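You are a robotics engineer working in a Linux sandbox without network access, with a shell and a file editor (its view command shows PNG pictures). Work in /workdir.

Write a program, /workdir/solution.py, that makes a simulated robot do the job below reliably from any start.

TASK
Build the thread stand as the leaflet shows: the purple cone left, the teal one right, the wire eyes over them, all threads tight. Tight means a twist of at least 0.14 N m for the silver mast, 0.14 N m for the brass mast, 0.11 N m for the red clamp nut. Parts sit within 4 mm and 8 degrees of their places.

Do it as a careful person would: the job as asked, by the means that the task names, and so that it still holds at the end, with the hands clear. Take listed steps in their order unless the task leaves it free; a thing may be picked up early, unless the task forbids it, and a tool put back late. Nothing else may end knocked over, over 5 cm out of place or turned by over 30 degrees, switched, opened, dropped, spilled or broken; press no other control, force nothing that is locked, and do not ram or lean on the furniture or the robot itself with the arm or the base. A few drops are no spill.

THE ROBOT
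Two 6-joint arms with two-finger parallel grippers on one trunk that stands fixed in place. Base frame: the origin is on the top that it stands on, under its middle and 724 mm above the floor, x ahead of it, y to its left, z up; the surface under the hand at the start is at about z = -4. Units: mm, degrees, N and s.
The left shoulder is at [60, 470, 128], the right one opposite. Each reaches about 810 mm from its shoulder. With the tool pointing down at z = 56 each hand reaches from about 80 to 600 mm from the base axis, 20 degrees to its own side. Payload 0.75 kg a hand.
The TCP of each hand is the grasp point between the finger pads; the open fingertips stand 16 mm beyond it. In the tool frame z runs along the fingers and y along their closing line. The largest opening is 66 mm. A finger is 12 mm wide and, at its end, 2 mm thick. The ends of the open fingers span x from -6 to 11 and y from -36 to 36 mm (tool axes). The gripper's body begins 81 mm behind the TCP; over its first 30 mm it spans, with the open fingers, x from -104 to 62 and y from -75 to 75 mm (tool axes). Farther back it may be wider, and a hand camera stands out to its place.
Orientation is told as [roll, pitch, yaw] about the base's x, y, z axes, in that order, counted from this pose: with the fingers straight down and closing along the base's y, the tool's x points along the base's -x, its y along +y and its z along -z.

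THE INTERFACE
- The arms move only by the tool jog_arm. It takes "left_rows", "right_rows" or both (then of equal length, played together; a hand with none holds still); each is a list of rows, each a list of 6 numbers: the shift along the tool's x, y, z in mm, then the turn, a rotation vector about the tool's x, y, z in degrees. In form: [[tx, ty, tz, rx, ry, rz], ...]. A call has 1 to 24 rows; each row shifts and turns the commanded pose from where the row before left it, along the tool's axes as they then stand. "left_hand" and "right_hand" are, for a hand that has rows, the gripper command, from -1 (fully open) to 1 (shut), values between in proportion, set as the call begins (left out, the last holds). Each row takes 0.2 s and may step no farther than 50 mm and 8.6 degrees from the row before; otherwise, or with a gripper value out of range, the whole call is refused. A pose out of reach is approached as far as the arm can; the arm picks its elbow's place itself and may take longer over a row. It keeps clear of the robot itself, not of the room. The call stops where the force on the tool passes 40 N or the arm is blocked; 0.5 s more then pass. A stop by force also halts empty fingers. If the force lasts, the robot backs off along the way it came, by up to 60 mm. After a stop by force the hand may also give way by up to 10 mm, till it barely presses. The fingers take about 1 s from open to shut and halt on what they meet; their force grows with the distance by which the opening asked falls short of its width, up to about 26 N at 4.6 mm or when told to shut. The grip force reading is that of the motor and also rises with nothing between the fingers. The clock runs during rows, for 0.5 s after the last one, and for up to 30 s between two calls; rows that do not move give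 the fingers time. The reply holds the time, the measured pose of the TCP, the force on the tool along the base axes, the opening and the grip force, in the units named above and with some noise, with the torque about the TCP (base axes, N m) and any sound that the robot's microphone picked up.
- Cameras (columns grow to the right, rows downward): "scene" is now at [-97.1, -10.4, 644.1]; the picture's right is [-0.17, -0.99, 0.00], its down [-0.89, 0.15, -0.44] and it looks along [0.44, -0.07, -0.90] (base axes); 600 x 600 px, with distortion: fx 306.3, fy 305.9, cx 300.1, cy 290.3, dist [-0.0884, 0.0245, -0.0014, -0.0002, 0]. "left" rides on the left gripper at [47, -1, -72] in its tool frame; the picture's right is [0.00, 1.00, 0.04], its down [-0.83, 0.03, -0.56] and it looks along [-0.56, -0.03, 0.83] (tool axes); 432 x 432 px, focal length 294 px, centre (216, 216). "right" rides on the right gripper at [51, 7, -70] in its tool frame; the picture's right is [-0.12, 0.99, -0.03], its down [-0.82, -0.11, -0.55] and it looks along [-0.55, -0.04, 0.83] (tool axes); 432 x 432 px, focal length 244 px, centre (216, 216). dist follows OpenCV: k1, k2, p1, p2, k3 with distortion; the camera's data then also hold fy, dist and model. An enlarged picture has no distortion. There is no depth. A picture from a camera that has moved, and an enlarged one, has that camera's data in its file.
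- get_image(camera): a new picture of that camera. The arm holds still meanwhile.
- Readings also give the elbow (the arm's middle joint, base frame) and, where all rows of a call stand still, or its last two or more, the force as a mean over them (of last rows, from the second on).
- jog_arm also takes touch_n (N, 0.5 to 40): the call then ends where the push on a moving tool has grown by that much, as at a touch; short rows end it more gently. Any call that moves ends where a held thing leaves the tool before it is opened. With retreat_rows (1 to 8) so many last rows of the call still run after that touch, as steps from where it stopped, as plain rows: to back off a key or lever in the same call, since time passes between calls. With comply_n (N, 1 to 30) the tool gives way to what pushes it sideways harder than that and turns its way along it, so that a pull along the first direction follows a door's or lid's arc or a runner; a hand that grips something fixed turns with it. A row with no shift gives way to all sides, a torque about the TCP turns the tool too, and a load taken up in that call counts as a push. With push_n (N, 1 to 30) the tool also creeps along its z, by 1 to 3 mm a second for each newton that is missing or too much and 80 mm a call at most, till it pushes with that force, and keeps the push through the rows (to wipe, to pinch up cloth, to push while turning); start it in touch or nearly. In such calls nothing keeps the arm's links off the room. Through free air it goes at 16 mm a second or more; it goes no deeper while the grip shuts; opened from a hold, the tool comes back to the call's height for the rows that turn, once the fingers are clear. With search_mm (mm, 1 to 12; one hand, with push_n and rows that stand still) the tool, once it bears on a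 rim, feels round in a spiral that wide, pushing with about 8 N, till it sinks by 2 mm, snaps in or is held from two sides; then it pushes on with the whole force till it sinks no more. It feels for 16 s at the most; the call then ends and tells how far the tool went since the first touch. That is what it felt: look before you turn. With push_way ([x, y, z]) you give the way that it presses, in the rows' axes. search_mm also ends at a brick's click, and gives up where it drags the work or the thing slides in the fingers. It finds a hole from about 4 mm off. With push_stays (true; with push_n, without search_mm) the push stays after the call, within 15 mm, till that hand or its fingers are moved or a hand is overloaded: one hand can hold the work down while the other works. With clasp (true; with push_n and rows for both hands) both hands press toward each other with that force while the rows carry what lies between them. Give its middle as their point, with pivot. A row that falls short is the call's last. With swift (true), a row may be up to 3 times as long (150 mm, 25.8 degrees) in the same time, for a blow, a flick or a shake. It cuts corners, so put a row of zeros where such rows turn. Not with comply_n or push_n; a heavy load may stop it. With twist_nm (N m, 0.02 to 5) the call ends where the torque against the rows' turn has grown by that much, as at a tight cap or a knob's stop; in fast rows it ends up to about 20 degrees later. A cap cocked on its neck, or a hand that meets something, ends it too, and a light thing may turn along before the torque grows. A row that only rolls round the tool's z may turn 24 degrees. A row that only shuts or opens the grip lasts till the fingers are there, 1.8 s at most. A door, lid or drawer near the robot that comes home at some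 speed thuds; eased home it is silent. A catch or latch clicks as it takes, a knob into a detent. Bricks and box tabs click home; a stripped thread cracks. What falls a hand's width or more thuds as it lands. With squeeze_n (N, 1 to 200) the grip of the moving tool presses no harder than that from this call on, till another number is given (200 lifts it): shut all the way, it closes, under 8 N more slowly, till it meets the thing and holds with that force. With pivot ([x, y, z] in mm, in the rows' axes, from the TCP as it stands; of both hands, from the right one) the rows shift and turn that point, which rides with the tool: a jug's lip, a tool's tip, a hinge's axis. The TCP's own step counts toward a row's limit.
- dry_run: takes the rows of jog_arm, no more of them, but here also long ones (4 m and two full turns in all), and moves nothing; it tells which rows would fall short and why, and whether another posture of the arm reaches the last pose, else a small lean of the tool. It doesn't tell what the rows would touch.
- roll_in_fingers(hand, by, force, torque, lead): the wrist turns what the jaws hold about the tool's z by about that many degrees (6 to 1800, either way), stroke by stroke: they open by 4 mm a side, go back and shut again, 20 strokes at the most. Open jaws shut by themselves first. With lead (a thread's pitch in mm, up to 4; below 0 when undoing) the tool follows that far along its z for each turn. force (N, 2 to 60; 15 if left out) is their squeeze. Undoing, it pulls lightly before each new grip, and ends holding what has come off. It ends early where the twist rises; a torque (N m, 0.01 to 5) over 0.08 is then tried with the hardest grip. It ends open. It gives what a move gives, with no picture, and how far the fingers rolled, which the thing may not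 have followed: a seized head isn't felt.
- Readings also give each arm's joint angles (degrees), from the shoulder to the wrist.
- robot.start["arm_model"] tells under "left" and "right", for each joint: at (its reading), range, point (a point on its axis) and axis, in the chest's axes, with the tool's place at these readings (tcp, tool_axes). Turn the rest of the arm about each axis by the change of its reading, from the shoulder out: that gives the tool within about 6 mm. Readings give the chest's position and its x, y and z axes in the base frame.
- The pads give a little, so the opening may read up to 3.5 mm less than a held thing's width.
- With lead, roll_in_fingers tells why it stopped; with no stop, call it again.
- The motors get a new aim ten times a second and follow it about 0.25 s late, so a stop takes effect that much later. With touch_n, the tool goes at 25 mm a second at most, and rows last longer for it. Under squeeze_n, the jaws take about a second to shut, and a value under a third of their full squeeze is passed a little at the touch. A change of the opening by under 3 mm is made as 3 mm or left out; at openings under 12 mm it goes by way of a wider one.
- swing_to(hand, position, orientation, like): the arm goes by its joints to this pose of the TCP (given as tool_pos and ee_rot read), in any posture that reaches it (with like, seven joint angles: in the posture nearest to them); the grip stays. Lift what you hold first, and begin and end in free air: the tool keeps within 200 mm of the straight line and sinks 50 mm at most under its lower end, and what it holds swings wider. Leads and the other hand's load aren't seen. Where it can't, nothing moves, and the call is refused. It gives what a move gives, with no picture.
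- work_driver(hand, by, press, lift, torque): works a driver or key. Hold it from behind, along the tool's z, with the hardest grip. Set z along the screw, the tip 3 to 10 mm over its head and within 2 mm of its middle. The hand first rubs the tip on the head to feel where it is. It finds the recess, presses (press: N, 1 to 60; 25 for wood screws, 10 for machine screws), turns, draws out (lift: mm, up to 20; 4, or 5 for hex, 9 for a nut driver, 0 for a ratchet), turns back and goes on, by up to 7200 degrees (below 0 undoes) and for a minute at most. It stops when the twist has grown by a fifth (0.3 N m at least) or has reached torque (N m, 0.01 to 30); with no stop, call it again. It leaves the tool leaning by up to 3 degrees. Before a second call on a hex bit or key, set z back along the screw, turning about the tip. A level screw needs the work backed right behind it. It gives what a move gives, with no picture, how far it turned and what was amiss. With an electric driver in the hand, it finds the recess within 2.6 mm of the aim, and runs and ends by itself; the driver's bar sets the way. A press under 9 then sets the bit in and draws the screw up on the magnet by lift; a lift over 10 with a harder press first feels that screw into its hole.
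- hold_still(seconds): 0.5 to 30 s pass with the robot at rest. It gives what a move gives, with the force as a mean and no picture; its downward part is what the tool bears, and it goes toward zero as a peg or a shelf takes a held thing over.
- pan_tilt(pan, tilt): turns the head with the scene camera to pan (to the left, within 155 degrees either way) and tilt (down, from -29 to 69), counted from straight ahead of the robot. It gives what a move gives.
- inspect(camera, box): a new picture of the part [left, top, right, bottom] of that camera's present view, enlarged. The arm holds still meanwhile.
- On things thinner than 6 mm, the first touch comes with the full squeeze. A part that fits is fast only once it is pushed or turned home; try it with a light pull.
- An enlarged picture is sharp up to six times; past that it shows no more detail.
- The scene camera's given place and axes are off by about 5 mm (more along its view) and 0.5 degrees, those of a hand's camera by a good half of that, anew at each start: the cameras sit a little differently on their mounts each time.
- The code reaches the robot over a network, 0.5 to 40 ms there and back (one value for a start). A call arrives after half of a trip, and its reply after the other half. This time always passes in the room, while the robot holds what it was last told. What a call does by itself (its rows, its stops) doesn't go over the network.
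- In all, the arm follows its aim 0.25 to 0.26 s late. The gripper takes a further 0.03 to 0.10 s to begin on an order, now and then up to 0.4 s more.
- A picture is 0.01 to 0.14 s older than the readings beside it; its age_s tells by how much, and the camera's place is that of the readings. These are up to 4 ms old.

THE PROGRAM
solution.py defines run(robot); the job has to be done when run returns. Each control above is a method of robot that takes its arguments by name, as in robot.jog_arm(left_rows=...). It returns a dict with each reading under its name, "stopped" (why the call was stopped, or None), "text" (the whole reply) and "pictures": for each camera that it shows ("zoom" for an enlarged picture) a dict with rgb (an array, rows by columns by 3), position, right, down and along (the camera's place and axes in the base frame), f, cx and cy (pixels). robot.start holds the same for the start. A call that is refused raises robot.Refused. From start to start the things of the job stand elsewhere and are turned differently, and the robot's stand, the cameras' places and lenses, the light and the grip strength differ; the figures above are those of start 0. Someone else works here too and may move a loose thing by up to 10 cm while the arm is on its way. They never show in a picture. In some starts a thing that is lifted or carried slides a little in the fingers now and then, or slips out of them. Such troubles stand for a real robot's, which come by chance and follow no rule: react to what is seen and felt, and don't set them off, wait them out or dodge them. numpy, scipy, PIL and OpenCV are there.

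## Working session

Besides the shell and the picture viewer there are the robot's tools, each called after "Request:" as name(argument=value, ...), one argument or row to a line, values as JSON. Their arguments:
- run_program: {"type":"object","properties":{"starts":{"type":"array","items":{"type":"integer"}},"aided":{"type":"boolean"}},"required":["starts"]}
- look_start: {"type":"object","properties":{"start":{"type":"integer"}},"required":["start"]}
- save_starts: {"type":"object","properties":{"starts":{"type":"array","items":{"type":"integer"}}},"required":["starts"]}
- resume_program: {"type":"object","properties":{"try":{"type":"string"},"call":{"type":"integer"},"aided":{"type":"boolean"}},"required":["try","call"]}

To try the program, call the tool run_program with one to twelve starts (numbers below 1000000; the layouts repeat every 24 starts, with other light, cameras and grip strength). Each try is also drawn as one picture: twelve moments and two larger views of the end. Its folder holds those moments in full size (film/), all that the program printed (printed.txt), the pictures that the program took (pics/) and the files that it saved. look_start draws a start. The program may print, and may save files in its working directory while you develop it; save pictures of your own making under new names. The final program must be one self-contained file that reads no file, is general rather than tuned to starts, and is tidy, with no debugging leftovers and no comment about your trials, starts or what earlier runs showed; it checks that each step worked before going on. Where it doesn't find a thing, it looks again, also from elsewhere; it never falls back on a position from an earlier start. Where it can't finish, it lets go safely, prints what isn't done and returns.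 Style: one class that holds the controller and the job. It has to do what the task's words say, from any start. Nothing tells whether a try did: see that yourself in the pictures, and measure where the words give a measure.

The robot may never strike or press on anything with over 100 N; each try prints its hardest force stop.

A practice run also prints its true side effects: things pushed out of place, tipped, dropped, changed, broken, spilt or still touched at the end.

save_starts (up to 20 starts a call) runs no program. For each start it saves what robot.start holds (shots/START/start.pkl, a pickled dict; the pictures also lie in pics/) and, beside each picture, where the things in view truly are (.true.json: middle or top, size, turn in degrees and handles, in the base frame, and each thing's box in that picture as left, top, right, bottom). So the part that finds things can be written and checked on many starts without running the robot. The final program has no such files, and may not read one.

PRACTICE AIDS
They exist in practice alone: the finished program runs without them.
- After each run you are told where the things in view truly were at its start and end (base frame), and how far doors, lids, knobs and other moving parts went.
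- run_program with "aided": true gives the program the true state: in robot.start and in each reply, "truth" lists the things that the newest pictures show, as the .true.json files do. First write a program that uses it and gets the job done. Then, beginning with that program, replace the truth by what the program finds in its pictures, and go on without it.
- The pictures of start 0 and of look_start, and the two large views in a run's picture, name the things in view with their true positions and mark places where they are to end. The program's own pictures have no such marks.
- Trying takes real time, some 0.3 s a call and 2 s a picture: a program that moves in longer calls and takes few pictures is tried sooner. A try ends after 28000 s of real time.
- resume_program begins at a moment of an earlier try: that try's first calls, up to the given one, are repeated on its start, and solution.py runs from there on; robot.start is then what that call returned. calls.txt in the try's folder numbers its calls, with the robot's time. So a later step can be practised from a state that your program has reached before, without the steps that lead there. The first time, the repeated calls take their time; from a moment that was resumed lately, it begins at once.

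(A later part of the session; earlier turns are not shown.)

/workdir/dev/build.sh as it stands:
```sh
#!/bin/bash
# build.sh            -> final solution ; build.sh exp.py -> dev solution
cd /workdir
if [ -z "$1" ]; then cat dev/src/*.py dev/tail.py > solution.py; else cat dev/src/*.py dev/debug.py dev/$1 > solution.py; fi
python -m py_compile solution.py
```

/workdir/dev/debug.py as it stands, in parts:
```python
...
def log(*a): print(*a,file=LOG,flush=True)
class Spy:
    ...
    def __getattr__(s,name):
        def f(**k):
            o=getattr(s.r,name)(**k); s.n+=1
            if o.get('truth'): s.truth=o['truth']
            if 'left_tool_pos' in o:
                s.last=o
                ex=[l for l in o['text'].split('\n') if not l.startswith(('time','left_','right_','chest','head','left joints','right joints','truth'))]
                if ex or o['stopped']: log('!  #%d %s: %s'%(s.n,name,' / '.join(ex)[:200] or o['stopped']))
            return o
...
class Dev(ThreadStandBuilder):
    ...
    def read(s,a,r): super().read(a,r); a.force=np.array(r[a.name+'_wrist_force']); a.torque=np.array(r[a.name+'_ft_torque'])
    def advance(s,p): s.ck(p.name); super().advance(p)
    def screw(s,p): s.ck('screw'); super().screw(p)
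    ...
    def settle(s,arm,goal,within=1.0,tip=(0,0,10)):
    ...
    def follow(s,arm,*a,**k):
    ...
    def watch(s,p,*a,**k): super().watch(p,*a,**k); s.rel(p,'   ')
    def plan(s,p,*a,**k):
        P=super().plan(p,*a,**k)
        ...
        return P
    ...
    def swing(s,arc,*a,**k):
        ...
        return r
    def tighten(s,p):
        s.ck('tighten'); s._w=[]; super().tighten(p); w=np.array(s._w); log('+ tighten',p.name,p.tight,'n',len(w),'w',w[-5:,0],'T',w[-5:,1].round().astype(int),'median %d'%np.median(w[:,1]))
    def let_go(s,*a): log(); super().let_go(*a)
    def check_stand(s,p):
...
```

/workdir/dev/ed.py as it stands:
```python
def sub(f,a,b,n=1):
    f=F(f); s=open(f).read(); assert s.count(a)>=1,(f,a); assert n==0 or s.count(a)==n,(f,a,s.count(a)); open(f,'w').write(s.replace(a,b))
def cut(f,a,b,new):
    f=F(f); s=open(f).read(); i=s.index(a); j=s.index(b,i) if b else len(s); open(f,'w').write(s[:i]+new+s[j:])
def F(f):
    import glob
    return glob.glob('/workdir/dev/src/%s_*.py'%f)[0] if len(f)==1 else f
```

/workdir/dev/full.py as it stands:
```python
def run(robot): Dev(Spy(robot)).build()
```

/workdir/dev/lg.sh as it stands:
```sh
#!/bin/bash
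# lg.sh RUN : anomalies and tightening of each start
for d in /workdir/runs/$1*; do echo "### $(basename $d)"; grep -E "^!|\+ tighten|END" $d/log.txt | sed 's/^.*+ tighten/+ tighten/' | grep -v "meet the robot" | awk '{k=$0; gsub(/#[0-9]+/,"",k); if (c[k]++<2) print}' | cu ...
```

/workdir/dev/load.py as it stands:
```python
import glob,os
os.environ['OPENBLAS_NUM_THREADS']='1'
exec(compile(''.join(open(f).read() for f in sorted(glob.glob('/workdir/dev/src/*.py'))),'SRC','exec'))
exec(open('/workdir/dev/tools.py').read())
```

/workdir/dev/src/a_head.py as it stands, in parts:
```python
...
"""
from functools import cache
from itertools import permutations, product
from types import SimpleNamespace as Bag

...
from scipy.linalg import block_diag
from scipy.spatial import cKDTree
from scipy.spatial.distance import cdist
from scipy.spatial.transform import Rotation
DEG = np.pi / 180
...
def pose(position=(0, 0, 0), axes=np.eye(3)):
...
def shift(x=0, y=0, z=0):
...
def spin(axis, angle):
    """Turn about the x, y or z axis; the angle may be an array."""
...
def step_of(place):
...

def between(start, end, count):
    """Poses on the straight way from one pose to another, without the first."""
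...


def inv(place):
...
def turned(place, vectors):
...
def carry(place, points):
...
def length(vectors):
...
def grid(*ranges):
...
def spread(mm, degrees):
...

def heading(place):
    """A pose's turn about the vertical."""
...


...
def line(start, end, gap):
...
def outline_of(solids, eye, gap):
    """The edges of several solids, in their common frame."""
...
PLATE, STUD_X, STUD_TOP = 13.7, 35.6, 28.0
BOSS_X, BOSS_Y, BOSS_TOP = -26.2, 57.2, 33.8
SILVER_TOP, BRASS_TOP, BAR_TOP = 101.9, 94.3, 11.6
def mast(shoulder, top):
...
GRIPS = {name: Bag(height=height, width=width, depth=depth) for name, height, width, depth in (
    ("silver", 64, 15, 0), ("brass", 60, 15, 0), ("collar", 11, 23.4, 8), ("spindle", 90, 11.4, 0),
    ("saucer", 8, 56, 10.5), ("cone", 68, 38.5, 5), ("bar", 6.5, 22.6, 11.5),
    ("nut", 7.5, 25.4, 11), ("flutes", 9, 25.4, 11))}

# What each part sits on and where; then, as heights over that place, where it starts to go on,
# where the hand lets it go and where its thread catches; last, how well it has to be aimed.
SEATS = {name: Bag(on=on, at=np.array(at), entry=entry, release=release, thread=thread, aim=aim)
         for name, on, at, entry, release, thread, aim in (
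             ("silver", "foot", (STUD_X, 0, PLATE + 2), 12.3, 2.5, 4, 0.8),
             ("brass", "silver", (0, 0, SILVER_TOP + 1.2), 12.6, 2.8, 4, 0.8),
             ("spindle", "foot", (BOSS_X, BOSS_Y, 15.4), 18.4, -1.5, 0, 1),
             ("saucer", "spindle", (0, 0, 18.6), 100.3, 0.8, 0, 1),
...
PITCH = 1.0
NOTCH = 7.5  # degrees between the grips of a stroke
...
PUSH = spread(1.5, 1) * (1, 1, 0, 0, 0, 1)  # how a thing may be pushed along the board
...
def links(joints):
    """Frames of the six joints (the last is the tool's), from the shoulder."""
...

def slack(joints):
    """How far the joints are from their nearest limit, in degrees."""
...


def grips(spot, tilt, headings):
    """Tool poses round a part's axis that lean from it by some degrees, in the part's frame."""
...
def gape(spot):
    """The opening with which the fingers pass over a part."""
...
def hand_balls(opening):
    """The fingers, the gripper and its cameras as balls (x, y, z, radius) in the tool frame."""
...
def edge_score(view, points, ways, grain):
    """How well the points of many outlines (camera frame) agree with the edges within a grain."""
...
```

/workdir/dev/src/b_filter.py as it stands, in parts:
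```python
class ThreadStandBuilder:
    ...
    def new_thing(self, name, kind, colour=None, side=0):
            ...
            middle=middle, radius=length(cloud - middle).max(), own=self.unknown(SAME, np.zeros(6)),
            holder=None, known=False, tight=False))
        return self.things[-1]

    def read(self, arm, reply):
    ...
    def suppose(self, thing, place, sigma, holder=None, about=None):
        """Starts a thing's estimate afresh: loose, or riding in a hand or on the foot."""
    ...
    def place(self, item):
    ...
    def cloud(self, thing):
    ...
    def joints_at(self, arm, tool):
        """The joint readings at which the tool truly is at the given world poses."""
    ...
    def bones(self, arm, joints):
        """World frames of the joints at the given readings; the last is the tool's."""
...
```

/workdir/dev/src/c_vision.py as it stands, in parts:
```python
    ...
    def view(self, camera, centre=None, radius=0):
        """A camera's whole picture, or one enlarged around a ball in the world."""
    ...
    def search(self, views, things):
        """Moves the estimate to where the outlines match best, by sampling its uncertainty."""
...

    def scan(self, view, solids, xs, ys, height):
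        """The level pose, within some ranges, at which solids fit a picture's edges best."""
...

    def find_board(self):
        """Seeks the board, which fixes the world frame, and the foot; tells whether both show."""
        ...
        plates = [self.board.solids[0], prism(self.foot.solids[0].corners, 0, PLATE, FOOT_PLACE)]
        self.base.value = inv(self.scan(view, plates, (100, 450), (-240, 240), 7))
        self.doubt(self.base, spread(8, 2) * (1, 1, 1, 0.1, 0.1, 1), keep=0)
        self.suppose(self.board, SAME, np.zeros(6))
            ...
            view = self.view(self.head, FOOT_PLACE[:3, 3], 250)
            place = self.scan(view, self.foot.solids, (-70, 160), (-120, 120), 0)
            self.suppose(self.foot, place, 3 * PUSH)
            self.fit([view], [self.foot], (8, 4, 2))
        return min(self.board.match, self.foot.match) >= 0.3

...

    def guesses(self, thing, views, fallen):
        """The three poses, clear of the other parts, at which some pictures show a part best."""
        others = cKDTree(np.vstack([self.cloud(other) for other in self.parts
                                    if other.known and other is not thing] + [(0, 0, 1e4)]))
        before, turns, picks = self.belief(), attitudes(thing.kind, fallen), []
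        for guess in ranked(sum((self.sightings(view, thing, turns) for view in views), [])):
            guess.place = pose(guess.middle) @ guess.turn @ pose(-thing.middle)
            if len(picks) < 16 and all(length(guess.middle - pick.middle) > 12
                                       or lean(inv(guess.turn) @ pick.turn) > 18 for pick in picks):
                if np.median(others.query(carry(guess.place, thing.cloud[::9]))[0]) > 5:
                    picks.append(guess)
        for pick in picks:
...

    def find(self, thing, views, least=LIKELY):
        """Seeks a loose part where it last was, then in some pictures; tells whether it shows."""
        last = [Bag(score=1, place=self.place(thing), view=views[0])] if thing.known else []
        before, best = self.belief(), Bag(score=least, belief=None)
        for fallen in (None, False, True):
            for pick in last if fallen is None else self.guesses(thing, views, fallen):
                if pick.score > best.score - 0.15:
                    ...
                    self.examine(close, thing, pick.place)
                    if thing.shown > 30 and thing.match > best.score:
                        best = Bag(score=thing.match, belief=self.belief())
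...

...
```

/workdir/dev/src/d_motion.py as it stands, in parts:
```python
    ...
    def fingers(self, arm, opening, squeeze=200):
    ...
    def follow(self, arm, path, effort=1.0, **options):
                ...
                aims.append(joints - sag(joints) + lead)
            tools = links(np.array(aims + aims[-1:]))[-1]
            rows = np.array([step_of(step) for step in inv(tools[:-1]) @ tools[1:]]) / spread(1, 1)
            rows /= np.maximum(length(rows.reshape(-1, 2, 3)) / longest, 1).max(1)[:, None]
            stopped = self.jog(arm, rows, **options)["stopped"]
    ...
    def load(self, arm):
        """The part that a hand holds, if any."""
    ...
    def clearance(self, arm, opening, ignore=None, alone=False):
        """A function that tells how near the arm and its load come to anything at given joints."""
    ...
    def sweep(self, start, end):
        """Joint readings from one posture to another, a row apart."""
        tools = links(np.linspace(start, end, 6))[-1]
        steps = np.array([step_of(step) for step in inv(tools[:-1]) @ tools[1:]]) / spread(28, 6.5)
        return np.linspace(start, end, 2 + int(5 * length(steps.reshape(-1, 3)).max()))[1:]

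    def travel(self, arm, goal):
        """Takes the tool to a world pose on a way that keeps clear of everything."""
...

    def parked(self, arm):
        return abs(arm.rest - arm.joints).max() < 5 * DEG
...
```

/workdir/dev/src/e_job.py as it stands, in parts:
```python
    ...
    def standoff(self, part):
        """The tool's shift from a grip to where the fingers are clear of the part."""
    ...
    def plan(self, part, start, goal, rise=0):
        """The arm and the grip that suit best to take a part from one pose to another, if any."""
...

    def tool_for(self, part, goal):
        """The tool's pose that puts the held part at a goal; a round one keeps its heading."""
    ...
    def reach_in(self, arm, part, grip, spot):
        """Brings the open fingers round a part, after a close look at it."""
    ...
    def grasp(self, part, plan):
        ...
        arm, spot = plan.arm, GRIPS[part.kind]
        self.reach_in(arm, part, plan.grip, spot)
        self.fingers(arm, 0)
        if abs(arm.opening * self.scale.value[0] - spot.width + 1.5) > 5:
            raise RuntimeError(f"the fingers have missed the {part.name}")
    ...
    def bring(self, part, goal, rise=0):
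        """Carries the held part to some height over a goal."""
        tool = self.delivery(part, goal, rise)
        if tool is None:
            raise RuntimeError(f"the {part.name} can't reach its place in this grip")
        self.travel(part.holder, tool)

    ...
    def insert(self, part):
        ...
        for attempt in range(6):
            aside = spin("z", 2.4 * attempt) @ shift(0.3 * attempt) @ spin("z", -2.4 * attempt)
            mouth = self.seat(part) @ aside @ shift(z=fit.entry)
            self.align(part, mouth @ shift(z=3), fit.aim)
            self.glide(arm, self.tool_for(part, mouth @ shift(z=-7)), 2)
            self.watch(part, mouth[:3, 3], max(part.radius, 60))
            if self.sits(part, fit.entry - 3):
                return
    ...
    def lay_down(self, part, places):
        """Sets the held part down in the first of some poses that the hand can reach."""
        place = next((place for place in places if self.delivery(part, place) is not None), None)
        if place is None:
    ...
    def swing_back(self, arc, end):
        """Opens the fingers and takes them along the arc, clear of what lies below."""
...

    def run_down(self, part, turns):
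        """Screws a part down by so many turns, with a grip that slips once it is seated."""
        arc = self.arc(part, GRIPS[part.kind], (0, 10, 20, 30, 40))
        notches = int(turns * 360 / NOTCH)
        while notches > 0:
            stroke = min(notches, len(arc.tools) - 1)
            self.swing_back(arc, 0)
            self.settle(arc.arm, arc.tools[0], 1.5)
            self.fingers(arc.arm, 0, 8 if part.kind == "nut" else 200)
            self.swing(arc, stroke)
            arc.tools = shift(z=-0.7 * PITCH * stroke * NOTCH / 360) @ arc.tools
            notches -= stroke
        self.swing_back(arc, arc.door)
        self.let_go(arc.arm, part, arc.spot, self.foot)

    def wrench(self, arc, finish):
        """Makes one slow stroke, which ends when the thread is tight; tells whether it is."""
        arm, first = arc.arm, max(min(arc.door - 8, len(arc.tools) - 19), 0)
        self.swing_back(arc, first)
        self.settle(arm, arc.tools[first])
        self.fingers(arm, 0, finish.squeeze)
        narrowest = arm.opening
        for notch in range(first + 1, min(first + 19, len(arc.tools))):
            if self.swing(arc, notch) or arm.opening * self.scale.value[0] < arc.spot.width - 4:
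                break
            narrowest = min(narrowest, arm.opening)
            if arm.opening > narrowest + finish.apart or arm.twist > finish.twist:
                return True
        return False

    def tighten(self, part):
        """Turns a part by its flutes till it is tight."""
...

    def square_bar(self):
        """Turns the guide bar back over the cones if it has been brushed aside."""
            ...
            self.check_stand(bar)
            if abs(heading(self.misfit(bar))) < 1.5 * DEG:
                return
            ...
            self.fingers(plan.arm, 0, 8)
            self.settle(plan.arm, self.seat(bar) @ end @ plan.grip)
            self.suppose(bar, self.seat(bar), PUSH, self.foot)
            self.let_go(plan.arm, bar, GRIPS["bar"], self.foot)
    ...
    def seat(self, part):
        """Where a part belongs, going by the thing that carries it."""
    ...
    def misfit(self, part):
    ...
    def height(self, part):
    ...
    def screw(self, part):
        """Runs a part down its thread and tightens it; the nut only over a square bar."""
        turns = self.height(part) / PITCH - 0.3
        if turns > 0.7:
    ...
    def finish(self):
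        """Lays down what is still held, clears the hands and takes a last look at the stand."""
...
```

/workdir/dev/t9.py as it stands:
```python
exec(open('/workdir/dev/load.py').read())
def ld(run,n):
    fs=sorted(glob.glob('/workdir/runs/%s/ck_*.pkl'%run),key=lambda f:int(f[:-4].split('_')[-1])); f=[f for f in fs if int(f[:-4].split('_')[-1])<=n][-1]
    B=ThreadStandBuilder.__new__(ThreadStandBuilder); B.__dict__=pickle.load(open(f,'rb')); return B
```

```bash
cd /workdir && cut -c1-600 runs/023_start27/log.txt | head -6; python - <<'EOF'
import pickle,re,collections
D=pickle.load(open('runs/023_start27/dry.pkl','rb'))
c=collections.Counter(re.sub(r'[\d.]+(, [\d.]+)*','N',t)[:130] for T,t in D)
for k,v in c.most_common(8): print(v,k)
EOF
```

```text
['stopped', 'text', 'right hand would fall short', 'truth', 'pictures'] right hand would fall short: row 20, 21, 22, 23 (row 20: the arm would meet the robot's body; short by 7.0 mm and 0.0 degrees; no clear posture reaches the last pose from here; it does with the tool turned by [-21.0, -9.0, 19.0] degrees about the base axes)
['stopped', 'text', 'right hand would fall short', 'truth', 'pictures'] right hand would fall short: row 20, 21, 22, 23 (row 20: the arm would meet the robot's body; short by 9.0 mm and 0.0 degrees; no clear posture reaches the last pose from here; it does with the tool turned by [-15.0, -1.0, 2.0] degrees about the base axes)
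['stopped', 'text', 'right hand would fall short', 'truth', 'pictures'] right hand would fall short: row 17, 18, 19, 20, 21, 22, 23 (row 17: the arm would meet the robot's body; short by 7.0 mm and 0.0 degrees; no clear posture reaches the last pose from here)
657 right hand would fall short: row N (row N: the arm would meet the robot's body; short by N mm and N degrees; no clear posture reac
43 every row is in reach
```

```bash
cd /workdir && cat > /tmp/b.py <<'EOF'
exec(open('/workdir/dev/load.py').read())
import re
D=pickle.load(open('runs/023_start27/dry.pkl','rb')); E=[]; free=[]
for i,(T,t) in enumerate(D):
    m=re.search(r'\(row (\d+): .*?short by ([\d.]+)',t)
    k=int(m[1])-3 if m else len(T); free+=list(T[:max(k,0)])
    if m and k>0: E.append(T[k]+(T[k-1]-T[k])*min(float(m[2])/8,1))
E=np.array(E); free=np.array(free); pickle.dump((E,free),open('/tmp/E.pkl','wb'))
im=np.full((700,1000,3),255,np.uint8); cols={10:(255,0,0),15:(255,128,0),25:(0,180,0),45:(0,180,255),70:(0,0,255),100:(0,0,0)}
px=lambda p:(int(1000-(p[1]+60)*1.7),int(700-(p[0]+110)*1.7))
for v in range(-100,600,50): cv2.line(im,px((v,-100)),px((v,600)),(220,220,220)); cv2.line(im,px((-200,v)),px((400,v)),(220,220,220))
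for T in E: cv2.circle(im,px(T[:3,3]),3,cols[int(round(T[2,3]+127.8))],-1)
for p in ((0,0),(-60,470)): cv2.circle(im,px(p),6,(0,0,0),2)
Image.fromarray(im).save('pics/m.png'); print(len(E))
EOF
python /tmp/b.py
```

```text
656
```

View /workdir/pics/m.png

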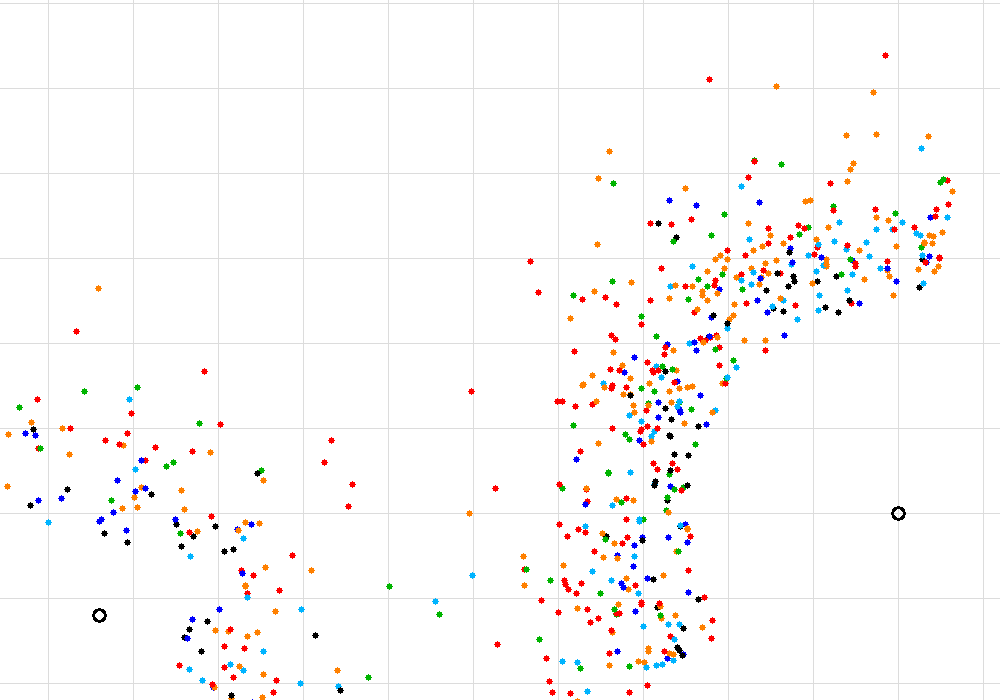

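```bash
cd /workdir && cat > /tmp/c.py <<'EOF'
exec(open('/workdir/dev/load.py').read())
from scipy.optimize import least_squares
E,free=pickle.load(open('/tmp/E.pkl','rb')); pole=E[:,1,3]>262; Eb,Ep=E[~pole],E[pole]
def box(c,p):
    q=np.stack([c[...,0]-p[0],abs(c[...,1])-p[1],c[...,2]-p[2]],-1); return length(q.clip(0))+q.max(-1).clip(None,0)
def cyl(c,p): return length(c[...,:2]-(-60,470)-np.stack([p[1]*(c[...,2]+128),0*c[...,2]],-1))-p[0]
def rep(n,r): print(n,r.x.round(2),'res',np.percentile(r.fun,[1,5,25,75,95,99]).round(1))
H=hand_balls(66)
r=least_squares(lambda p:(box(carry(Eb,H[:,:3]),p)-H[:,3]).min(1)-p[3],[100,100,-30,10],loss='soft_l1'); rep('balls',r)
r=least_squares(lambda p:(cyl(carry(Ep,H[:,:3]),p)-H[:,3]).min(1),[40,0],loss='soft_l1'); rep('pole',r)
def hb(p,n=5):
    g=grid(*[np.linspace(0,1,n)]*3); g=g[((g==0)|(g==1)).sum(1)>=2]
    return np.vstack([g*[b[1]-b[0],2*b[2],b[4]-b[3]]+[b[0],-b[2],b[3]] for b in p.reshape(-1,5)])
def f(p):
    P=hb(p[6:]); return np.r_[box(carry(Eb,P),p).min(1)-p[3],cyl(carry(Ep,P),p[4:6]).min(1)-p[3]]
for h0 in ([-25,25,45,-70,16, -20,20,75,-120,-80, -104,62,20,-150,-75],[-25,25,45,-70,16, -40,60,75,-150,-80],[-10,10,36,-20,16,-25,25,55,-70,-30, -20,20,75,-120,-80,20,62,20,-110,-65,-104,-20,20,-170,-110]):
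    r=least_squares(f,[100,100,-30,10,30,0]+h0,loss='soft_l1',max_nfev=60); rep('boxes',r)
EOF
python /tmp/c.py
```

```text
balls [ 377.3  372.4  233.3 -274.9] res [-25.4 -17.9  -7.8   5.8  13.9  19.6]
pole [28.5 -0.1] res [-31.2 -22.6  -8.8  12.8  26.9  94.5]
boxes [  98.7   95.7   -7.5  -36.4   46.     0.   -55.    56.7   82.3  -85.9   13.   -39.4   42.4  116.3 -106.3  -70.  -130.3   90.5   46.9 -155.4  -74.1] res [-26.2 -14.4  -4.2   3.9  10.2  16.9]
boxes [ 167.8  166.7   57.5  -97.2  111.4   -0.1  -45.9   46.8   75.8  -61.3    7.7 -104.7   66.4   93.  -149.5  -85. ] res [-27.2 -17.   -6.5   6.   16.2  23.4]
boxes [  76.5   74.7  -24.3  -11.2   21.6   -0.1  -34.3   49.6   66.2   22.2   23.2  -58.4   59.2   84.  -124.6  -20.3  -42.7   34.2  115.2  -83.   -83.    19.2   12.4   -1.2 -108.3  -85.5 -133.   -18.2
   39.2 -155.4  -97.3] res [-26.9 -11.   -4.1   4.   13.1  26.4]
```

```bash
cd /workdir && python - <<'EOF'
exec(open('dev/ed.py').read())
sub('a','from functools import cache\nfrom itertools import permutations, product\n','import re\nfrom functools import cache\nfrom itertools import product\n')
sub('a','from scipy.spatial import cKDTree\n','from scipy.sparse.csgraph import dijkstra\nfrom scipy.spatial import cKDTree\n')
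sub('a','''def between(start''','''def rows_through(tools):
    """The rows of a jog from the first of some tool poses through the others."""
    return np.array([step_of(step) for step in inv(tools[:-1]) @ tools[1:]]) / spread(1, 1)


def between(start''')
sub('d','''            tools = links(np.array(aims + aims[-1:]))[-1]
            rows = np.array([step_of(step) for step in inv(tools[:-1]) @ tools[1:]]) / spread(1, 1)
''','''            rows = rows_through(links(np.array(aims + aims[-1:]))[-1])
''')
sub('d','''        tools = links(np.linspace(start, end, 6))[-1]
        steps = np.array([step_of(step) for step in inv(tools[:-1]) @ tools[1:]]) / spread(28, 6.5)
        return np.linspace(start, end, 2 + int(5 * length(steps.reshape(-1, 3)).max()))[1:]
''','''        steps = length(rows_through(links(np.linspace(start, end, 6))[-1]).reshape(-1, 2, 3))
        return np.linspace(start, end, 2 + int(5 * (steps / (28, 6.5)).max()))[1:]
''')
cut('d','    def travel(','    def parked(','''    def permitted(self, arm, tools):
        """Asks the robot whether its own body lets an arm go to some world poses, with a margin."""
        joints = self.joints_at(arm, np.array(tools))
        path = np.vstack([np.linspace(arm.joints, joints[0], 6), joints + (0, 0, DEG, 0, 0, 0)])
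        rows = rows_through(links(path)[-1]).round(3).tolist()
        verdict = self.robot.dry_run(**{arm.name + "_rows": rows})["text"]
        return all(int(row) < 5 for row in re.findall(r"\\d+", verdict.split("(")[0]))

    def route(self, arm, goal):
        """The postures on the shortest way to a world pose that keeps clear of everything."""
        gaps, random = self.clearance(arm, arm.opening), np.random.default_rng(0)
        tools = np.array([self.place(arm), goal])
        ends = self.joints_at(arm, tools)
        vias = np.linspace(*ends, 5).repeat(40, 0) + random.uniform(0.2, 1, (200, 1)) * DEG \\
            * random.normal((0, -20, 10, 0, 0, 0), (12, 20, 20, 4, 15, 4), (200, 6))
        vias = vias[(slack(vias) > 0) & (gaps(vias) > 20)]
        above = np.vstack([self.joints_at(arm, shift(z=rise) @ tools) for rise in (50, 100, 160)])
        nodes = np.vstack([ends, above[slack(above) > 0], vias[::1 + len(vias) // 40]])
        at_ends = gaps(ends)

        @cache
        def leg(one, two):
            path = np.linspace(nodes[one], nodes[two], 2 * len(self.sweep(*nodes[[one, two]])) + 3)
            return gaps(path), cdist(self.bones(arm, path)[-1][:, :3, 3], tools[:, :3, 3])

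        for wanted in (18, 11, 5):
            def free(one, two):
                room, from_ends = leg(min(one, two), max(one, two))
                return (room > (at_ends - 2 + from_ends * wanted / 120).min(1).clip(max=wanted)).all()

            if way := shortest_way(cdist(*[nodes * (3, 3, 2, 1, 1, 0.3)] * 2) + 0.2, free):
                return nodes[way[1:]]
        raise RuntimeError(f"the {arm.name} arm has no free way")

    def travel(self, arm, goal):
        for posture in self.route(arm, goal):
            if stopped := self.follow(arm, self.sweep(arm.joints, posture)):
                raise RuntimeError(f"the {arm.name} arm was stopped: {stopped}")

''')
sub('a','''def slack(joints):''','''def shortest_way(distances, free):
    """The shortest way from node 0 to node 1 over legs that prove free, if there is one."""
    while (onward := dijkstra(distances, indices=1, return_predecessors=True)[1])[0] >= 0:
        way = [0]
        while way[-1] != 1 and free(way[-1], onward[way[-1]]):
            way.append(onward[way[-1]])
        if way[-1] == 1:
            return way
        distances[way[-1], onward[way[-1]]] = distances[onward[way[-1]], way[-1]] = np.inf
    return None


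def slack(joints):''')
EOF
cat > /tmp/a.py <<'EOF'
exec(open('/workdir/dev/t9.py').read())
B=ld('021_start25',767); p=B.parts[8]; f=SEATS['bar']
P=B.plan(p,B.place(p),B.seat(p),f.entry); T=B.place(p)@P.grip@B.standoff(p); t=time.time()
W=B.route(P.arm,T); print(time.time()-t,(W/DEG).round())
g=B.clearance(P.arm,66); q=P.arm.joints
for w in W: print(g(B.sweep(q,w)).round()); q=w
EOF
python /tmp/a.py
```

```text
1.5282273292541504 [[ 52.  17.  51.   4. 104. -30.]
 [ 84.  52.  43.  -3. 108. -12.]
 [ 84.  54.  49.  -3. 100. -11.]]
[129. 146. 162. 179. 180. 180. 180. 180. 180. 181. 181. 181. 181. 182.]
[182. 182. 182.  62.  42.  29.  32.  29.  41.  34.  33.  36.]
[27. 18.]
```

```bash
cd /workdir && for s in 26 28; do sed -n '/== brass/,/STAND brass/p' runs/021_start$s/log.txt | grep -E "in hand|settle" | sed 's/ *brass mast at//' | tail -n +3| cut -c1-130; echo; done; for s in 25 26 27 28; do grep "^==" runs/021_start$s/log.txt | awk '{printf "%s %s,",substr($2,1,3),$(NF-1)}' | sed 's/t=//g' | cut -c1-200; echo; done
```

```text
 [-0.1  0.2 15.6] tilt [-0.1  0.2] in hand [12.8 -0.2 59.2] [-12.3   0.2] F [2.5 4.1 0.9]
 [ 0.6 -0.5 10.3] tilt [-0.6  0.1] in hand [12.6 -0.3 59.4] [-12.2   0.3] F [2.7 4.8 0.6]
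 [ 1.   0.8 15.9] tilt [-0.3 -0.5] in hand [12.4 -0.2 59.4] [-12.    0.2] F [3.9 5.4 0. ]
 [ 0.1  1.2 15.5] tilt [-0.1 -0.2] in hand [12.3 -0.1 59.5] [-12.    0.1] F [3.4 6.1 0.3]
 [-0.6  0.3 15.4] tilt [ 0.1 -0. ] in hand [12.3 -0.1 59.5] [-12.    0.1] F [ 0.3  1.3 -0.5]
 [ 0.6 -0.4  6.9] tilt [-0.2  0.1] in hand [12.2 -0.1 59.6] [-12.    0.1] F [4.3 6.  1.4]

  settle [9.3 2.5 2.5 1.7 1.7 2.7 1.2 2.5 2.1 1.  2.4]
 [-1.7  0.2 14.1] tilt [0.3 0.1] in hand [11.3 -0.3 60.5] [-11.2   0.5] F [-3.9 -7.  -3.9]
 [ 0.3  0.1 15.6] tilt [-0.  0.] in hand [11.3 -0.3 60.4] [-11.2   0.4] F [-1.3 -2.3 -3.9]
 [-0.3  0.9 10.8] tilt [ 0.1 -0.6] in hand [11.4 -0.2 60.3] [-11.1   0.3] F [1.8 5.  1.4]
 [-1.1  0.8 14.9] tilt [ 0.2 -0. ] in hand [11.3 -0.1 60.2] [-11.1   0.3] F [ 0.3  0.3 -3. ]
 [-0.6  0.5 15.8] tilt [ 0.3 -0.1] in hand [11.3 -0.1 60.2] [-11.1   0.2] F [-1.1 -1.4 -2.8]
 [ 0.6 -0.1  6. ] tilt [ 0.1 -0. ] in hand [11.3 -0.1 60.4] [-11.1   0.1] F [5.2 7.1 1.3]

sil 95,scr 160,tig 253,bra 307,scr 349,tig 455,spi 485,spi 526,sau 579,sau 601,sau 657,pur 726,tea 782,gui 829,gui 837,gui 837,gui 837,gui 837,gui 837,gui 837,gui 837,gui 837,END nut'],

sil 95,scr 166,tig 253,bra 297,scr 377,tig 491,spi 530,spi 592,sau 647,sau 702,pur 759,tea 816,gui 872,cla 958,scr 1033,tig 1275,END [],

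sil 98,scr 146,tig 234,bra 277,scr 327,tig 440,spi 479,spi 522,sau 580,sau 615,sau 646,sau 676,sau 707,sau 738,sau 769,sau 801,sau 833,END nut'],

sil 92,scr 137,tig 213,bra 258,scr 329,tig 448,spi 489,spi 556,sau 606,sau 639,sau 676,sau 745,pur 796,tea 842,gui 891,cla 958,scr 1022,cla 1274,scr 1280,cla 1280,scr 1280,cla 1280,scr 1280,cla 1280,s
```

```bash
cd /workdir && python - <<'EOF'
exec(open('dev/ed.py').read())
cut('e','    def plan(','    def tool_for(','''    def choose(self, part, options):
        """The best of some scored tool poses that the robot permits, if there is one."""
        refused = []
        for option in ranked(option for option in options if np.isfinite(option.score)):
            if not any(option.arm is other.arm and alike(option.tool, other.tool, 14)
                       for other in refused):
                if self.permitted(option.arm, [option.tool @ self.standoff(part), option.tool]):
                    return option
                refused.append(option)
        return None

    def plan(self, part, start, goal, rise=0):
        """The arm and the grip that suit best to take a part from one pose to another, if any."""
        spot, options = GRIPS[part.kind], []
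        headings = (90, 270) if part.kind == "bar" else np.arange(0, 360, 15)
        for arm in self.arms:
            gaps = self.clearance(arm, gape(spot), ignore=part, alone=True)
            for tilt, shallower in product(range(-168, 181, 12), (0, max(12 - spot.depth, 1.5))):
                holds = grips(spot, tilt, headings) @ shift(z=-shallower)
                tools = start @ holds
                costs = self.costs(arm, part, tools, 35, gaps) + 6 * (shallower > 0)
                if np.isfinite(costs.min()):
                    put = self.costs(arm, part, goal @ holds, rise + 20, gaps)
                    costs += put if part.kind == "bar" else put.min()
                    costs += 3 * sum(alike(tools, tried, 25) for tried in part.tried)
                    options += [Bag(score=-cost, arm=arm, grip=grip, tool=tool)
                                for cost, grip, tool in zip(costs, holds, tools)]
        return self.choose(part, options)

    def delivery(self, part, goal, rise=0):
        """The best way, if there is any, to lower the held part to a goal."""
        arm, headings = part.holder, np.arange(0, 1 if part.kind == "bar" else 360, 5) * DEG
        tools = goal @ spin("z", headings) @ inv(part.own.value)
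        gaps = self.clearance(arm, gape(GRIPS[part.kind]), ignore=part)
        costs = self.costs(arm, part, tools, rise + 15, gaps)
        return self.choose(part, [Bag(score=-cost, arm=arm, tool=tool)
                                  for cost, tool in zip(costs, tools)])

''')
sub('a','''def heading(place):''','''def alike(places, other, degrees):
    """Tells which poses are turned by less than so much from another one."""
    return (places * other)[..., :3, :3].sum((-1, -2)) > 1 + 2 * np.cos(degrees * DEG)


def heading(place):''')
sub('e','''        tool = self.delivery(part, goal, rise)
        if tool is None:
''','''        if not (way := self.delivery(part, goal, rise)):
''')
sub('e','self.travel(part.holder, tool)','self.travel(way.arm, shift(z=rise + 15) @ way.tool)')
sub('e','if self.delivery(part, place) is not None), None)','if self.delivery(part, place)), None)')
sub('e','''        self.reach_in(arm, part, plan.grip, spot)
        self.fingers(arm, 0)
''','''        part.tried.append(plan.tool)
        self.reach_in(arm, part, plan.grip, spot)
        self.fingers(arm, 0)
''')
sub('b','tight=False))','tight=False, tried=[]))')
sub('e','shift(0.3 * attempt)','shift(0.2 * attempt)')
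sub('e','mouth @ shift(z=3)','mouth @ shift(z=2.5)')
sub('e','mouth @ shift(z=-7)','mouth @ shift(z=-8)')
sub('e','fit.entry - 3','fit.entry - 4',2)
# threads
cut('a','# What each part sits on','NOTCH =','''# What each part sits on and where. Then, as heights over that place, where it starts to go on,
# where the hand lets it go and where its thread catches; its pitch; how well it has to be aimed.
SEATS = {name: Bag(on=on, at=np.array(at), entry=entry, release=release, thread=thread,
                   pitch=pitch, aim=aim) for name, on, at, entry, release, thread, pitch, aim in (
    ("silver", "foot", (STUD_X, 0, PLATE + 2.4), 11.9, 2.1, 3.6, 1.25, 0.8),
    ("brass", "silver", (0, 0, SILVER_TOP + 1.2), 12.6, 2.1, 3.6, 1.25, 0.8),
    ("spindle", "foot", (BOSS_X, BOSS_Y, 15.4), 18.4, -1.5, 0, 0, 1),
    ("saucer", "spindle", (0, 0, 18.6), 100.3, 0.8, 0, 0, 1),
    ("cone", "spindle", (0, 0, 22.6), 96.3, 0, 0, 0, 1.5),
    ("bar", "brass", (0, 0, BRASS_TOP), 23.4, 0, 0, 0, 0.7),
    ("nut", "brass", (0, 0, BRASS_TOP + BAR_TOP), 11.8, 3, 6.4, 1, 0.7))}
''')
cut('e','    def run_down(','    def wrench(','''    def run_down(self, part, turns):
        """Spins a part down its thread by so many turns."""
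        arc = self.arc(part, GRIPS[part.kind], (0, 10, 20, 30, 40))
        notches = int(turns * 360 / NOTCH)
        while notches > 0:
            stroke = min(notches, len(arc.tools) - 1)
            self.swing_back(arc, 0)
            self.settle(arc.arm, arc.tools[0], 1.5)
            self.fingers(arc.arm, 0, 8 if part.kind == "nut" else 16)
            if not self.swing_on(arc, stroke):
                break
            notches -= stroke
        self.swing_back(arc, arc.door)
        self.suppose(part, self.place(part) @ shift(z=-turns * SEATS[part.kind].pitch), PUSH)
        self.let_go(arc.arm, part, arc.spot, self.foot)

''')
sub('e','''    def run_down(''','''    def swing_on(self, arc, end):
        """Turns the gripped part, and tells whether it is still well between the fingers."""
        return not self.swing(arc, end) and arc.arm.opening * self.scale.value[0] > arc.spot.width - 4

    def run_down(''')
cut('e','    def wrench(','    def tighten(','''    def wrench(self, arc, finish):
        """Makes one slow stroke, which ends when the thread is tight; tells whether it is."""
        arm, first = arc.arm, max(len(arc.tools) // 2 - 12, 0)
        self.swing_back(arc, first)
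        self.settle(arm, arc.tools[first])
        self.fingers(arm, 0, finish.squeeze)
        narrowest = arm.opening
        for notch in range(first + 1, len(arc.tools) - first):
            if not self.swing_on(arc, notch):
                break
            narrowest = min(narrowest, arm.opening)
            if arm.opening > narrowest + finish.apart or arm.twist > finish.twist:
                return True
        return False

''')
sub('e','turns = self.height(part) / PITCH - 0.3','turns = self.height(part) / SEATS[part.kind].pitch - 0.35')
sub('a','("flutes", 9, 25.4, 11)','("flutes", 10, 25.4, 11)')
# scan
cut('c','    def scan(','    def find_board(','''    def scan(self, view, solids, spots, most=60):
        """The spot and the heading at which some level solids fit a picture's edges best."""
        camera, found = self.place(view.camera), []
        points, ways = outline_of(solids, camera[:3, 3] - spots.mean(0), 25 if len(spots) > 1 else 5)
        for yaw in np.arange(-most, most, 2) * DEG:
            places = pose(spots) @ spin("z", yaw)
            seen = inv(camera) @ places
            scores = edge_score(view, carry(seen, points), turned(seen, ways), 6).sum(1)
            found.append(Bag(score=scores.max(), place=places[scores.argmax()]))
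        return ranked(found)[0].place

''')
sub('c','''        self.base.value = inv(self.scan(view, plates, (100, 450), (-240, 240), 7))
''','''        spots = grid(range(100, 450, 8), range(-240, 240, 8), [7])
        self.base.value = inv(self.scan(view, plates, spots))
''')
sub('c','''            place = self.scan(view, self.foot.solids, (-70, 160), (-120, 120), 0)
            self.suppose(self.foot, place, 3 * PUSH)
''','''            spots = grid(range(-70, 160, 5), range(-120, 120, 5), [0])
            self.suppose(self.foot, self.scan(view, self.foot.solids, spots), 3 * PUSH)
''')
cut('e','    def square_bar(','            if abs(heading(self.misfit(bar)))','''    def check_bar(self, bar):
        """Sees how the guide bar is turned on its mast."""
        spot = self.seat(bar)[:3, 3]
        place = self.scan(self.view(self.head, spot, 110), bar.solids, spot[None], 180)
        self.suppose(bar, place, spread(0.5, 0.5) * (1, 1, 1, 1, 1, 6), self.foot)
        self.check_stand(bar)

    def square_bar(self):
        """Turns the guide bar back over the cones if it has been brushed aside."""
        bar = next(part for part in self.parts if part.kind == "bar")
        for _ in range(3):
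            self.check_bar(bar)
''')
sub('e','''            self.settle(plan.arm, self.seat(bar) @ end @ plan.grip)
''','''            tools = between(self.place(bar), self.seat(bar), 10) @ end @ plan.grip
            self.follow(plan.arm, self.joints_at(plan.arm, tools))
            self.settle(plan.arm, tools[-1])
''')
# twins
cut('c','''        others = cKDTree(np.vstack([self.cloud(other)''','''        before, turns, picks''','')
sub('c','''                if np.median(others.query(carry(guess.place, thing.cloud[::9]))[0]) > 5:
''','''                if vacant(guess.place):
''')
sub('c','def guesses(self, thing, views, fallen):','def guesses(self, thing, views, fallen, vacant):')
sub('c','self.guesses(thing, views, fallen):','self.guesses(thing, views, fallen, vacant):')
sub('c','''        last = [Bag(score=1''','''        others = cKDTree(np.vstack([self.cloud(other) for other in self.parts
                                    if other.known and other is not thing] + [(0, 0, 1e4)]))

        def vacant(place):
            return np.median(others.query(carry(place, thing.cloud[::9]))[0]) > 5

        last = [Bag(score=1''')
sub('c','if thing.shown > 30 and thing.match > best.score:','if thing.shown > 30 and thing.match > best.score and vacant(self.place(thing)):')
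sub('dev/debug.py',"if ex or o['stopped']: log(","if ex or o['stopped']: ex=[x.replace('out of reach, approached as far as the arm can','') for x in ex]; log(")
sub('dev/debug.py',"    def advance(s,p)","    def permitted(s,*a): r=super().permitted(*a); r or log('+ refused'); return r\n    def run_down(s,p,t): log('+ run_down %.2f'%t); super().run_down(p,t)\n    def advance(s,p)")
EOF
sed -i 's/| grep -v "meet the robot" | awk/| sed "s\/: row.*meet the robot.*\/ BODY\/" | awk/' dev/lg.sh
dev/build.sh full.py
```

```text
(no output)
```

Request:
run_program(
  starts=[27,28,30,39],
)

```text
start 27: the program ran to its end; ended at 1672 s after 1459 calls; force stops 0; side effects: none; picture: runs/024_start27/film.png
truly, at the start (base frame, mm): thread guide bar middle [126.0, -18.0, 9.0], turned 96.0 degrees; wooden spindle middle [109.0, 149.0, 63.0], turned 112.0 degrees; cone saucer middle [187.0, 152.0, 10.0], turned -102.0 degrees; purple serger cone middle [288.0, 209.0, 54.0], turned 111.0 degrees; wooden spindle middle [134.0, -197.0, 63.0], turned 145.0 degrees; cone saucer middle [189.0, -333.0, 10.0], turned 106.0 degrees; teal serger cone middle [295.0, -323.0, 54.0], turned -93.0 degrees; silver mast middle [290.0, -183.0, 62.0], turned 44.0 degrees; brass mast middle [269.0, 160.0, 63.0], turned -72.0 degrees; red clamp nut middle [209.0, -196.0, 12.0], turned -170.0 degrees; leaflet middle [486.0, -354.0, 124.0], turned -84.0 degrees; thread stand foot middle [254.0, -15.0, 20.0], turned -86.0 degrees; thread stand parts board middle [208.0, -18.0, 7.0], turned -86.0 degrees; iron heat dial middle [706.0, 23.0, 227.0], turned to 0.0 degrees (shut 0.0, open 270.0); iron middle [705.0, 38.0, 224.0], turned -86.0 degrees; ironing board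 middle [727.0, -271.0, -290.0], turned -86.0 degrees
truly, at the end (base frame, mm): thread guide bar middle [265.0, -6.0, 225.0], turned -110.0 degrees; cone saucer middle [224.0, 40.0, 44.0], turned -125.0 degrees; purple serger cone middle [226.0, 40.0, 92.0], turned 65.0 degrees; cone saucer middle [231.0, -76.0, 44.0], turned -129.0 degrees; teal serger cone middle [230.0, -75.0, 92.0], turned -34.0 degrees; silver mast middle [290.0, -16.0, 77.0], turned -116.0 degrees; brass mast middle [290.0, -16.0, 182.0], turned 65.0 degrees; red clamp nut middle [290.0, -16.0, 240.0], turned -163.0 degrees; leaflet middle [486.0, -354.0, 124.0], turned -84.0 degrees; orange t-shirt middle [278.0, -681.0, 17.0], its own corners (two of the hem, then the upper outer ends) [[296.0, -687.0, -7.0], [258.0, -631.0, -7.0], [234.0, -597.0, -3.0], [349.0, -748.0, -8.0]], the middle of its top edge [269.0, -566.0, -7.0], 24% lying open
truly, parts that move: iron heat dial turns from 0 (shut) to 270 (open) degrees: 0 at the start, 0 to 0 on the way, 0 at the end
Mishap: the guide bar is not seen where it should be.
Mishap: the guide bar is not seen where it should be.
Mishap: the guide bar is not seen where it should be.
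Mishap: the guide bar is not seen where it should be.
Mishap: the guide bar is not seen where it should be.
Mishap: the guide bar is not seen where it should be.
Mishap: the guide bar is not seen where it should be.
Mishap: the guide bar is not seen where it should be.
Mishap: the guide bar is not seen where it should be.
Not done: the guide bar is not fast in its place.
Not done: the clamp nut is not fast in its place.

start 28: the program ran to its end; ended at 1247 s after 1117 calls; force stops 0; side effects: none; picture: runs/024_start28/film.png
truly, at the start (base frame, mm): thread guide bar middle [142.0, -40.0, 14.0], turned 103.0 degrees; wooden spindle middle [119.0, 138.0, 70.0], turned -51.0 degrees; cone saucer middle [112.0, 248.0, 15.0], turned -145.0 degrees; purple serger cone middle [251.0, -221.0, 60.0], turned -116.0 degrees; wooden spindle middle [150.0, -212.0, 70.0], turned 151.0 degrees; cone saucer middle [192.0, -370.0, 11.0], turned -30.0 degrees; teal serger cone middle [242.0, 294.0, 60.0], turned -95.0 degrees; silver mast middle [294.0, 153.0, 68.0], turned 52.0 degrees; brass mast middle [323.0, -177.0, 69.0], turned -158.0 degrees; red clamp nut middle [214.0, -173.0, 18.0], turned -98.0 degrees; thread stand foot middle [268.0, -25.0, 26.0], turned -85.0 degrees; thread stand parts board middle [222.0, -29.0, 12.0], turned -85.0 degrees; leaflet middle [499.0, -366.0, 129.0], turned -85.0 degrees; iron heat dial middle [720.0, 19.0, 241.0], turned to 0.0 degrees (shut 0.0, open 270.0); iron middle [718.0, 35.0, 238.0], turned -85.0 degrees
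truly, at the end (base frame, mm): thread guide bar middle [275.0, -24.0, 233.0], turned -86.0 degrees; cone saucer middle [237.0, 31.0, 51.0], turned -130.0 degrees; purple serger cone middle [238.0, 31.0, 99.0], turned -141.0 degrees; cone saucer middle [246.0, -85.0, 51.0], turned 156.0 degrees; teal serger cone middle [246.0, -85.0, 99.0], turned -97.0 degrees; silver mast middle [304.0, -23.0, 84.0], turned -141.0 degrees; brass mast middle [304.0, -23.0, 190.0], turned 23.0 degrees; red clamp nut middle [304.0, -23.0, 248.0], turned 151.0 degrees; leaflet middle [499.0, -366.0, 129.0], turned -85.0 degrees; orange t-shirt middle [302.0, -690.0, 23.0], its own corners (two of the hem, then the upper outer ends) [[321.0, -697.0, -2.0], [282.0, -641.0, -2.0], [257.0, -607.0, 2.0], [374.0, -757.0, -2.0]], the middle of its top edge [292.0, -576.0, -2.0], 24% lying open; thread stand foot middle [268.0, -26.0, 26.0], turned -86.0 degrees; thread stand parts board middle [222.0, -29.0, 12.0], turned -85.0 degrees
truly, parts that move: iron heat dial turns from 0 (shut) to 270 (open) degrees: 0 at the start, 0 to 0 on the way, 0 at the end
Mishap: the guide bar is not seen where it should be.

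start 30: the program ran to its end; ended at 1473 s after 1278 calls; force stops 0; side effects: none; picture: runs/024_start30/film.png
truly, at the start (base frame, mm): thread guide bar middle [155.0, -11.0, 13.0], turned 99.0 degrees; wooden spindle middle [111.0, 152.0, 68.0], turned -79.0 degrees; cone saucer middle [241.0, 284.0, 14.0], turned 93.0 degrees; purple serger cone middle [228.0, 167.0, 59.0], turned -168.0 degrees; wooden spindle middle [176.0, -189.0, 68.0], turned -90.0 degrees; cone saucer middle [224.0, -345.0, 9.0], turned 161.0 degrees; teal serger cone middle [328.0, -238.0, 59.0], turned -70.0 degrees; silver mast middle [344.0, -109.0, 66.0], turned 105.0 degrees; brass mast middle [297.0, 145.0, 67.0], turned -68.0 degrees; red clamp nut middle [351.0, 154.0, 10.0], turned -175.0 degrees; thread stand foot middle [274.0, 6.0, 25.0], turned -79.0 degrees; thread stand parts board middle [229.0, -2.0, 11.0], turned -79.0 degrees; leaflet middle [546.0, -301.0, 128.0], turned -81.0 degrees; iron heat dial middle [720.0, 94.0, 239.0], turned to 0.0 degrees (shut 0.0, open 270.0); iron middle [717.0, 110.0, 235.0], turned -79.0 degrees
truly, at the end (base frame, mm): thread guide bar middle [283.0, 10.0, 230.0], turned -80.0 degrees; cone saucer middle [238.0, 59.0, 49.0], turned 147.0 degrees; purple serger cone middle [238.0, 60.0, 97.0], turned 174.0 degrees; wooden spindle middle [260.0, -55.0, 83.0], turned -65.0 degrees; cone saucer middle [260.0, -54.0, 49.0], turned -60.0 degrees; teal serger cone middle [259.0, -54.0, 97.0], turned -92.0 degrees; silver mast middle [310.0, 14.0, 82.0], turned 170.0 degrees; brass mast middle [310.0, 14.0, 187.0], turned 29.0 degrees; red clamp nut middle [310.0, 14.0, 245.0], turned 162.0 degrees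; leaflet middle [546.0, -301.0, 128.0], turned -81.0 degrees; orange t-shirt middle [374.0, -653.0, 22.0], its own corners (two of the hem, then the upper outer ends) [[393.0, -657.0, -3.0], [349.0, -606.0, -3.0], [321.0, -574.0, 1.0], [452.0, -712.0, -3.0]], the middle of its top edge [352.0, -540.0, -3.0], 24% lying open
truly, parts that move: iron heat dial turns from 0 (shut) to 270 (open) degrees: 0 at the start, 0 to 0 on the way, 0 at the end
Mishap: the teal cone has left the fingers.
Mishap: the clamp nut has left the fingers.

start 39: the program ran to its end; ended at 1369 s after 1186 calls; force stops 0; side effects: none; picture: runs/024_start39/film.png
truly, at the start (base frame, mm): thread guide bar middle [194.0, -80.0, 9.0], turned -83.0 degrees; wooden spindle middle [182.0, 93.0, 63.0], turned -34.0 degrees; cone saucer middle [374.0, 166.0, 10.0], turned 118.0 degrees; purple serger cone middle [357.0, -356.0, 54.0], turned -156.0 degrees; wooden spindle middle [208.0, -252.0, 63.0], turned -86.0 degrees; cone saucer middle [265.0, -364.0, 10.0], turned -15.0 degrees; teal serger cone middle [198.0, 217.0, 54.0], turned -108.0 degrees; silver mast middle [379.0, -220.0, 62.0], turned 128.0 degrees; brass mast middle [367.0, 99.0, 63.0], turned 56.0 degrees; red clamp nut middle [136.0, -227.0, 4.0], turned -88.0 degrees; thread stand foot middle [327.0, -70.0, 21.0], turned -86.0 degrees; thread stand parts board middle [281.0, -73.0, 7.0], turned -86.0 degrees; leaflet middle [560.0, -381.0, 124.0], turned -85.0 degrees; iron heat dial middle [779.0, -30.0, 225.0], turned to 0.0 degrees (shut 0.0, open 270.0); iron middle [778.0, -17.0, 222.0], turned -86.0 degrees
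truly, at the end (base frame, mm): thread guide bar middle [335.0, -69.0, 224.0], turned -87.0 degrees; cone saucer middle [298.0, -14.0, 45.0], turned 152.0 degrees; purple serger cone middle [298.0, -14.0, 93.0], turned -150.0 degrees; cone saucer middle [304.0, -129.0, 45.0], turned -35.0 degrees; teal serger cone middle [305.0, -128.0, 93.0], turned -135.0 degrees; silver mast middle [363.0, -68.0, 77.0], turned -100.0 degrees; brass mast middle [363.0, -68.0, 182.0], turned 168.0 degrees; red clamp nut middle [363.0, -68.0, 239.0], turned 142.0 degrees; leaflet middle [560.0, -381.0, 124.0], turned -85.0 degrees; thread stand foot middle [327.0, -70.0, 21.0], turned -86.0 degrees; thread stand parts board middle [281.0, -73.0, 7.0], turned -86.0 degrees; orange t-shirt middle [352.0, -736.0, 18.0], its own corners (two of the hem, then the upper outer ends) [[370.0, -742.0, -7.0], [332.0, -686.0, -7.0], [308.0, -652.0, -3.0], [423.0, -803.0, -7.0]], the middle of its top edge [343.0, -621.0, -7.0], 24% lying open
truly, parts that move: iron heat dial turns from 0 (shut) to 270 (open) degrees: 0 at the start, 0 to 0 on the way, 0 at the end
Mishap: the guide bar has left the fingers.
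```

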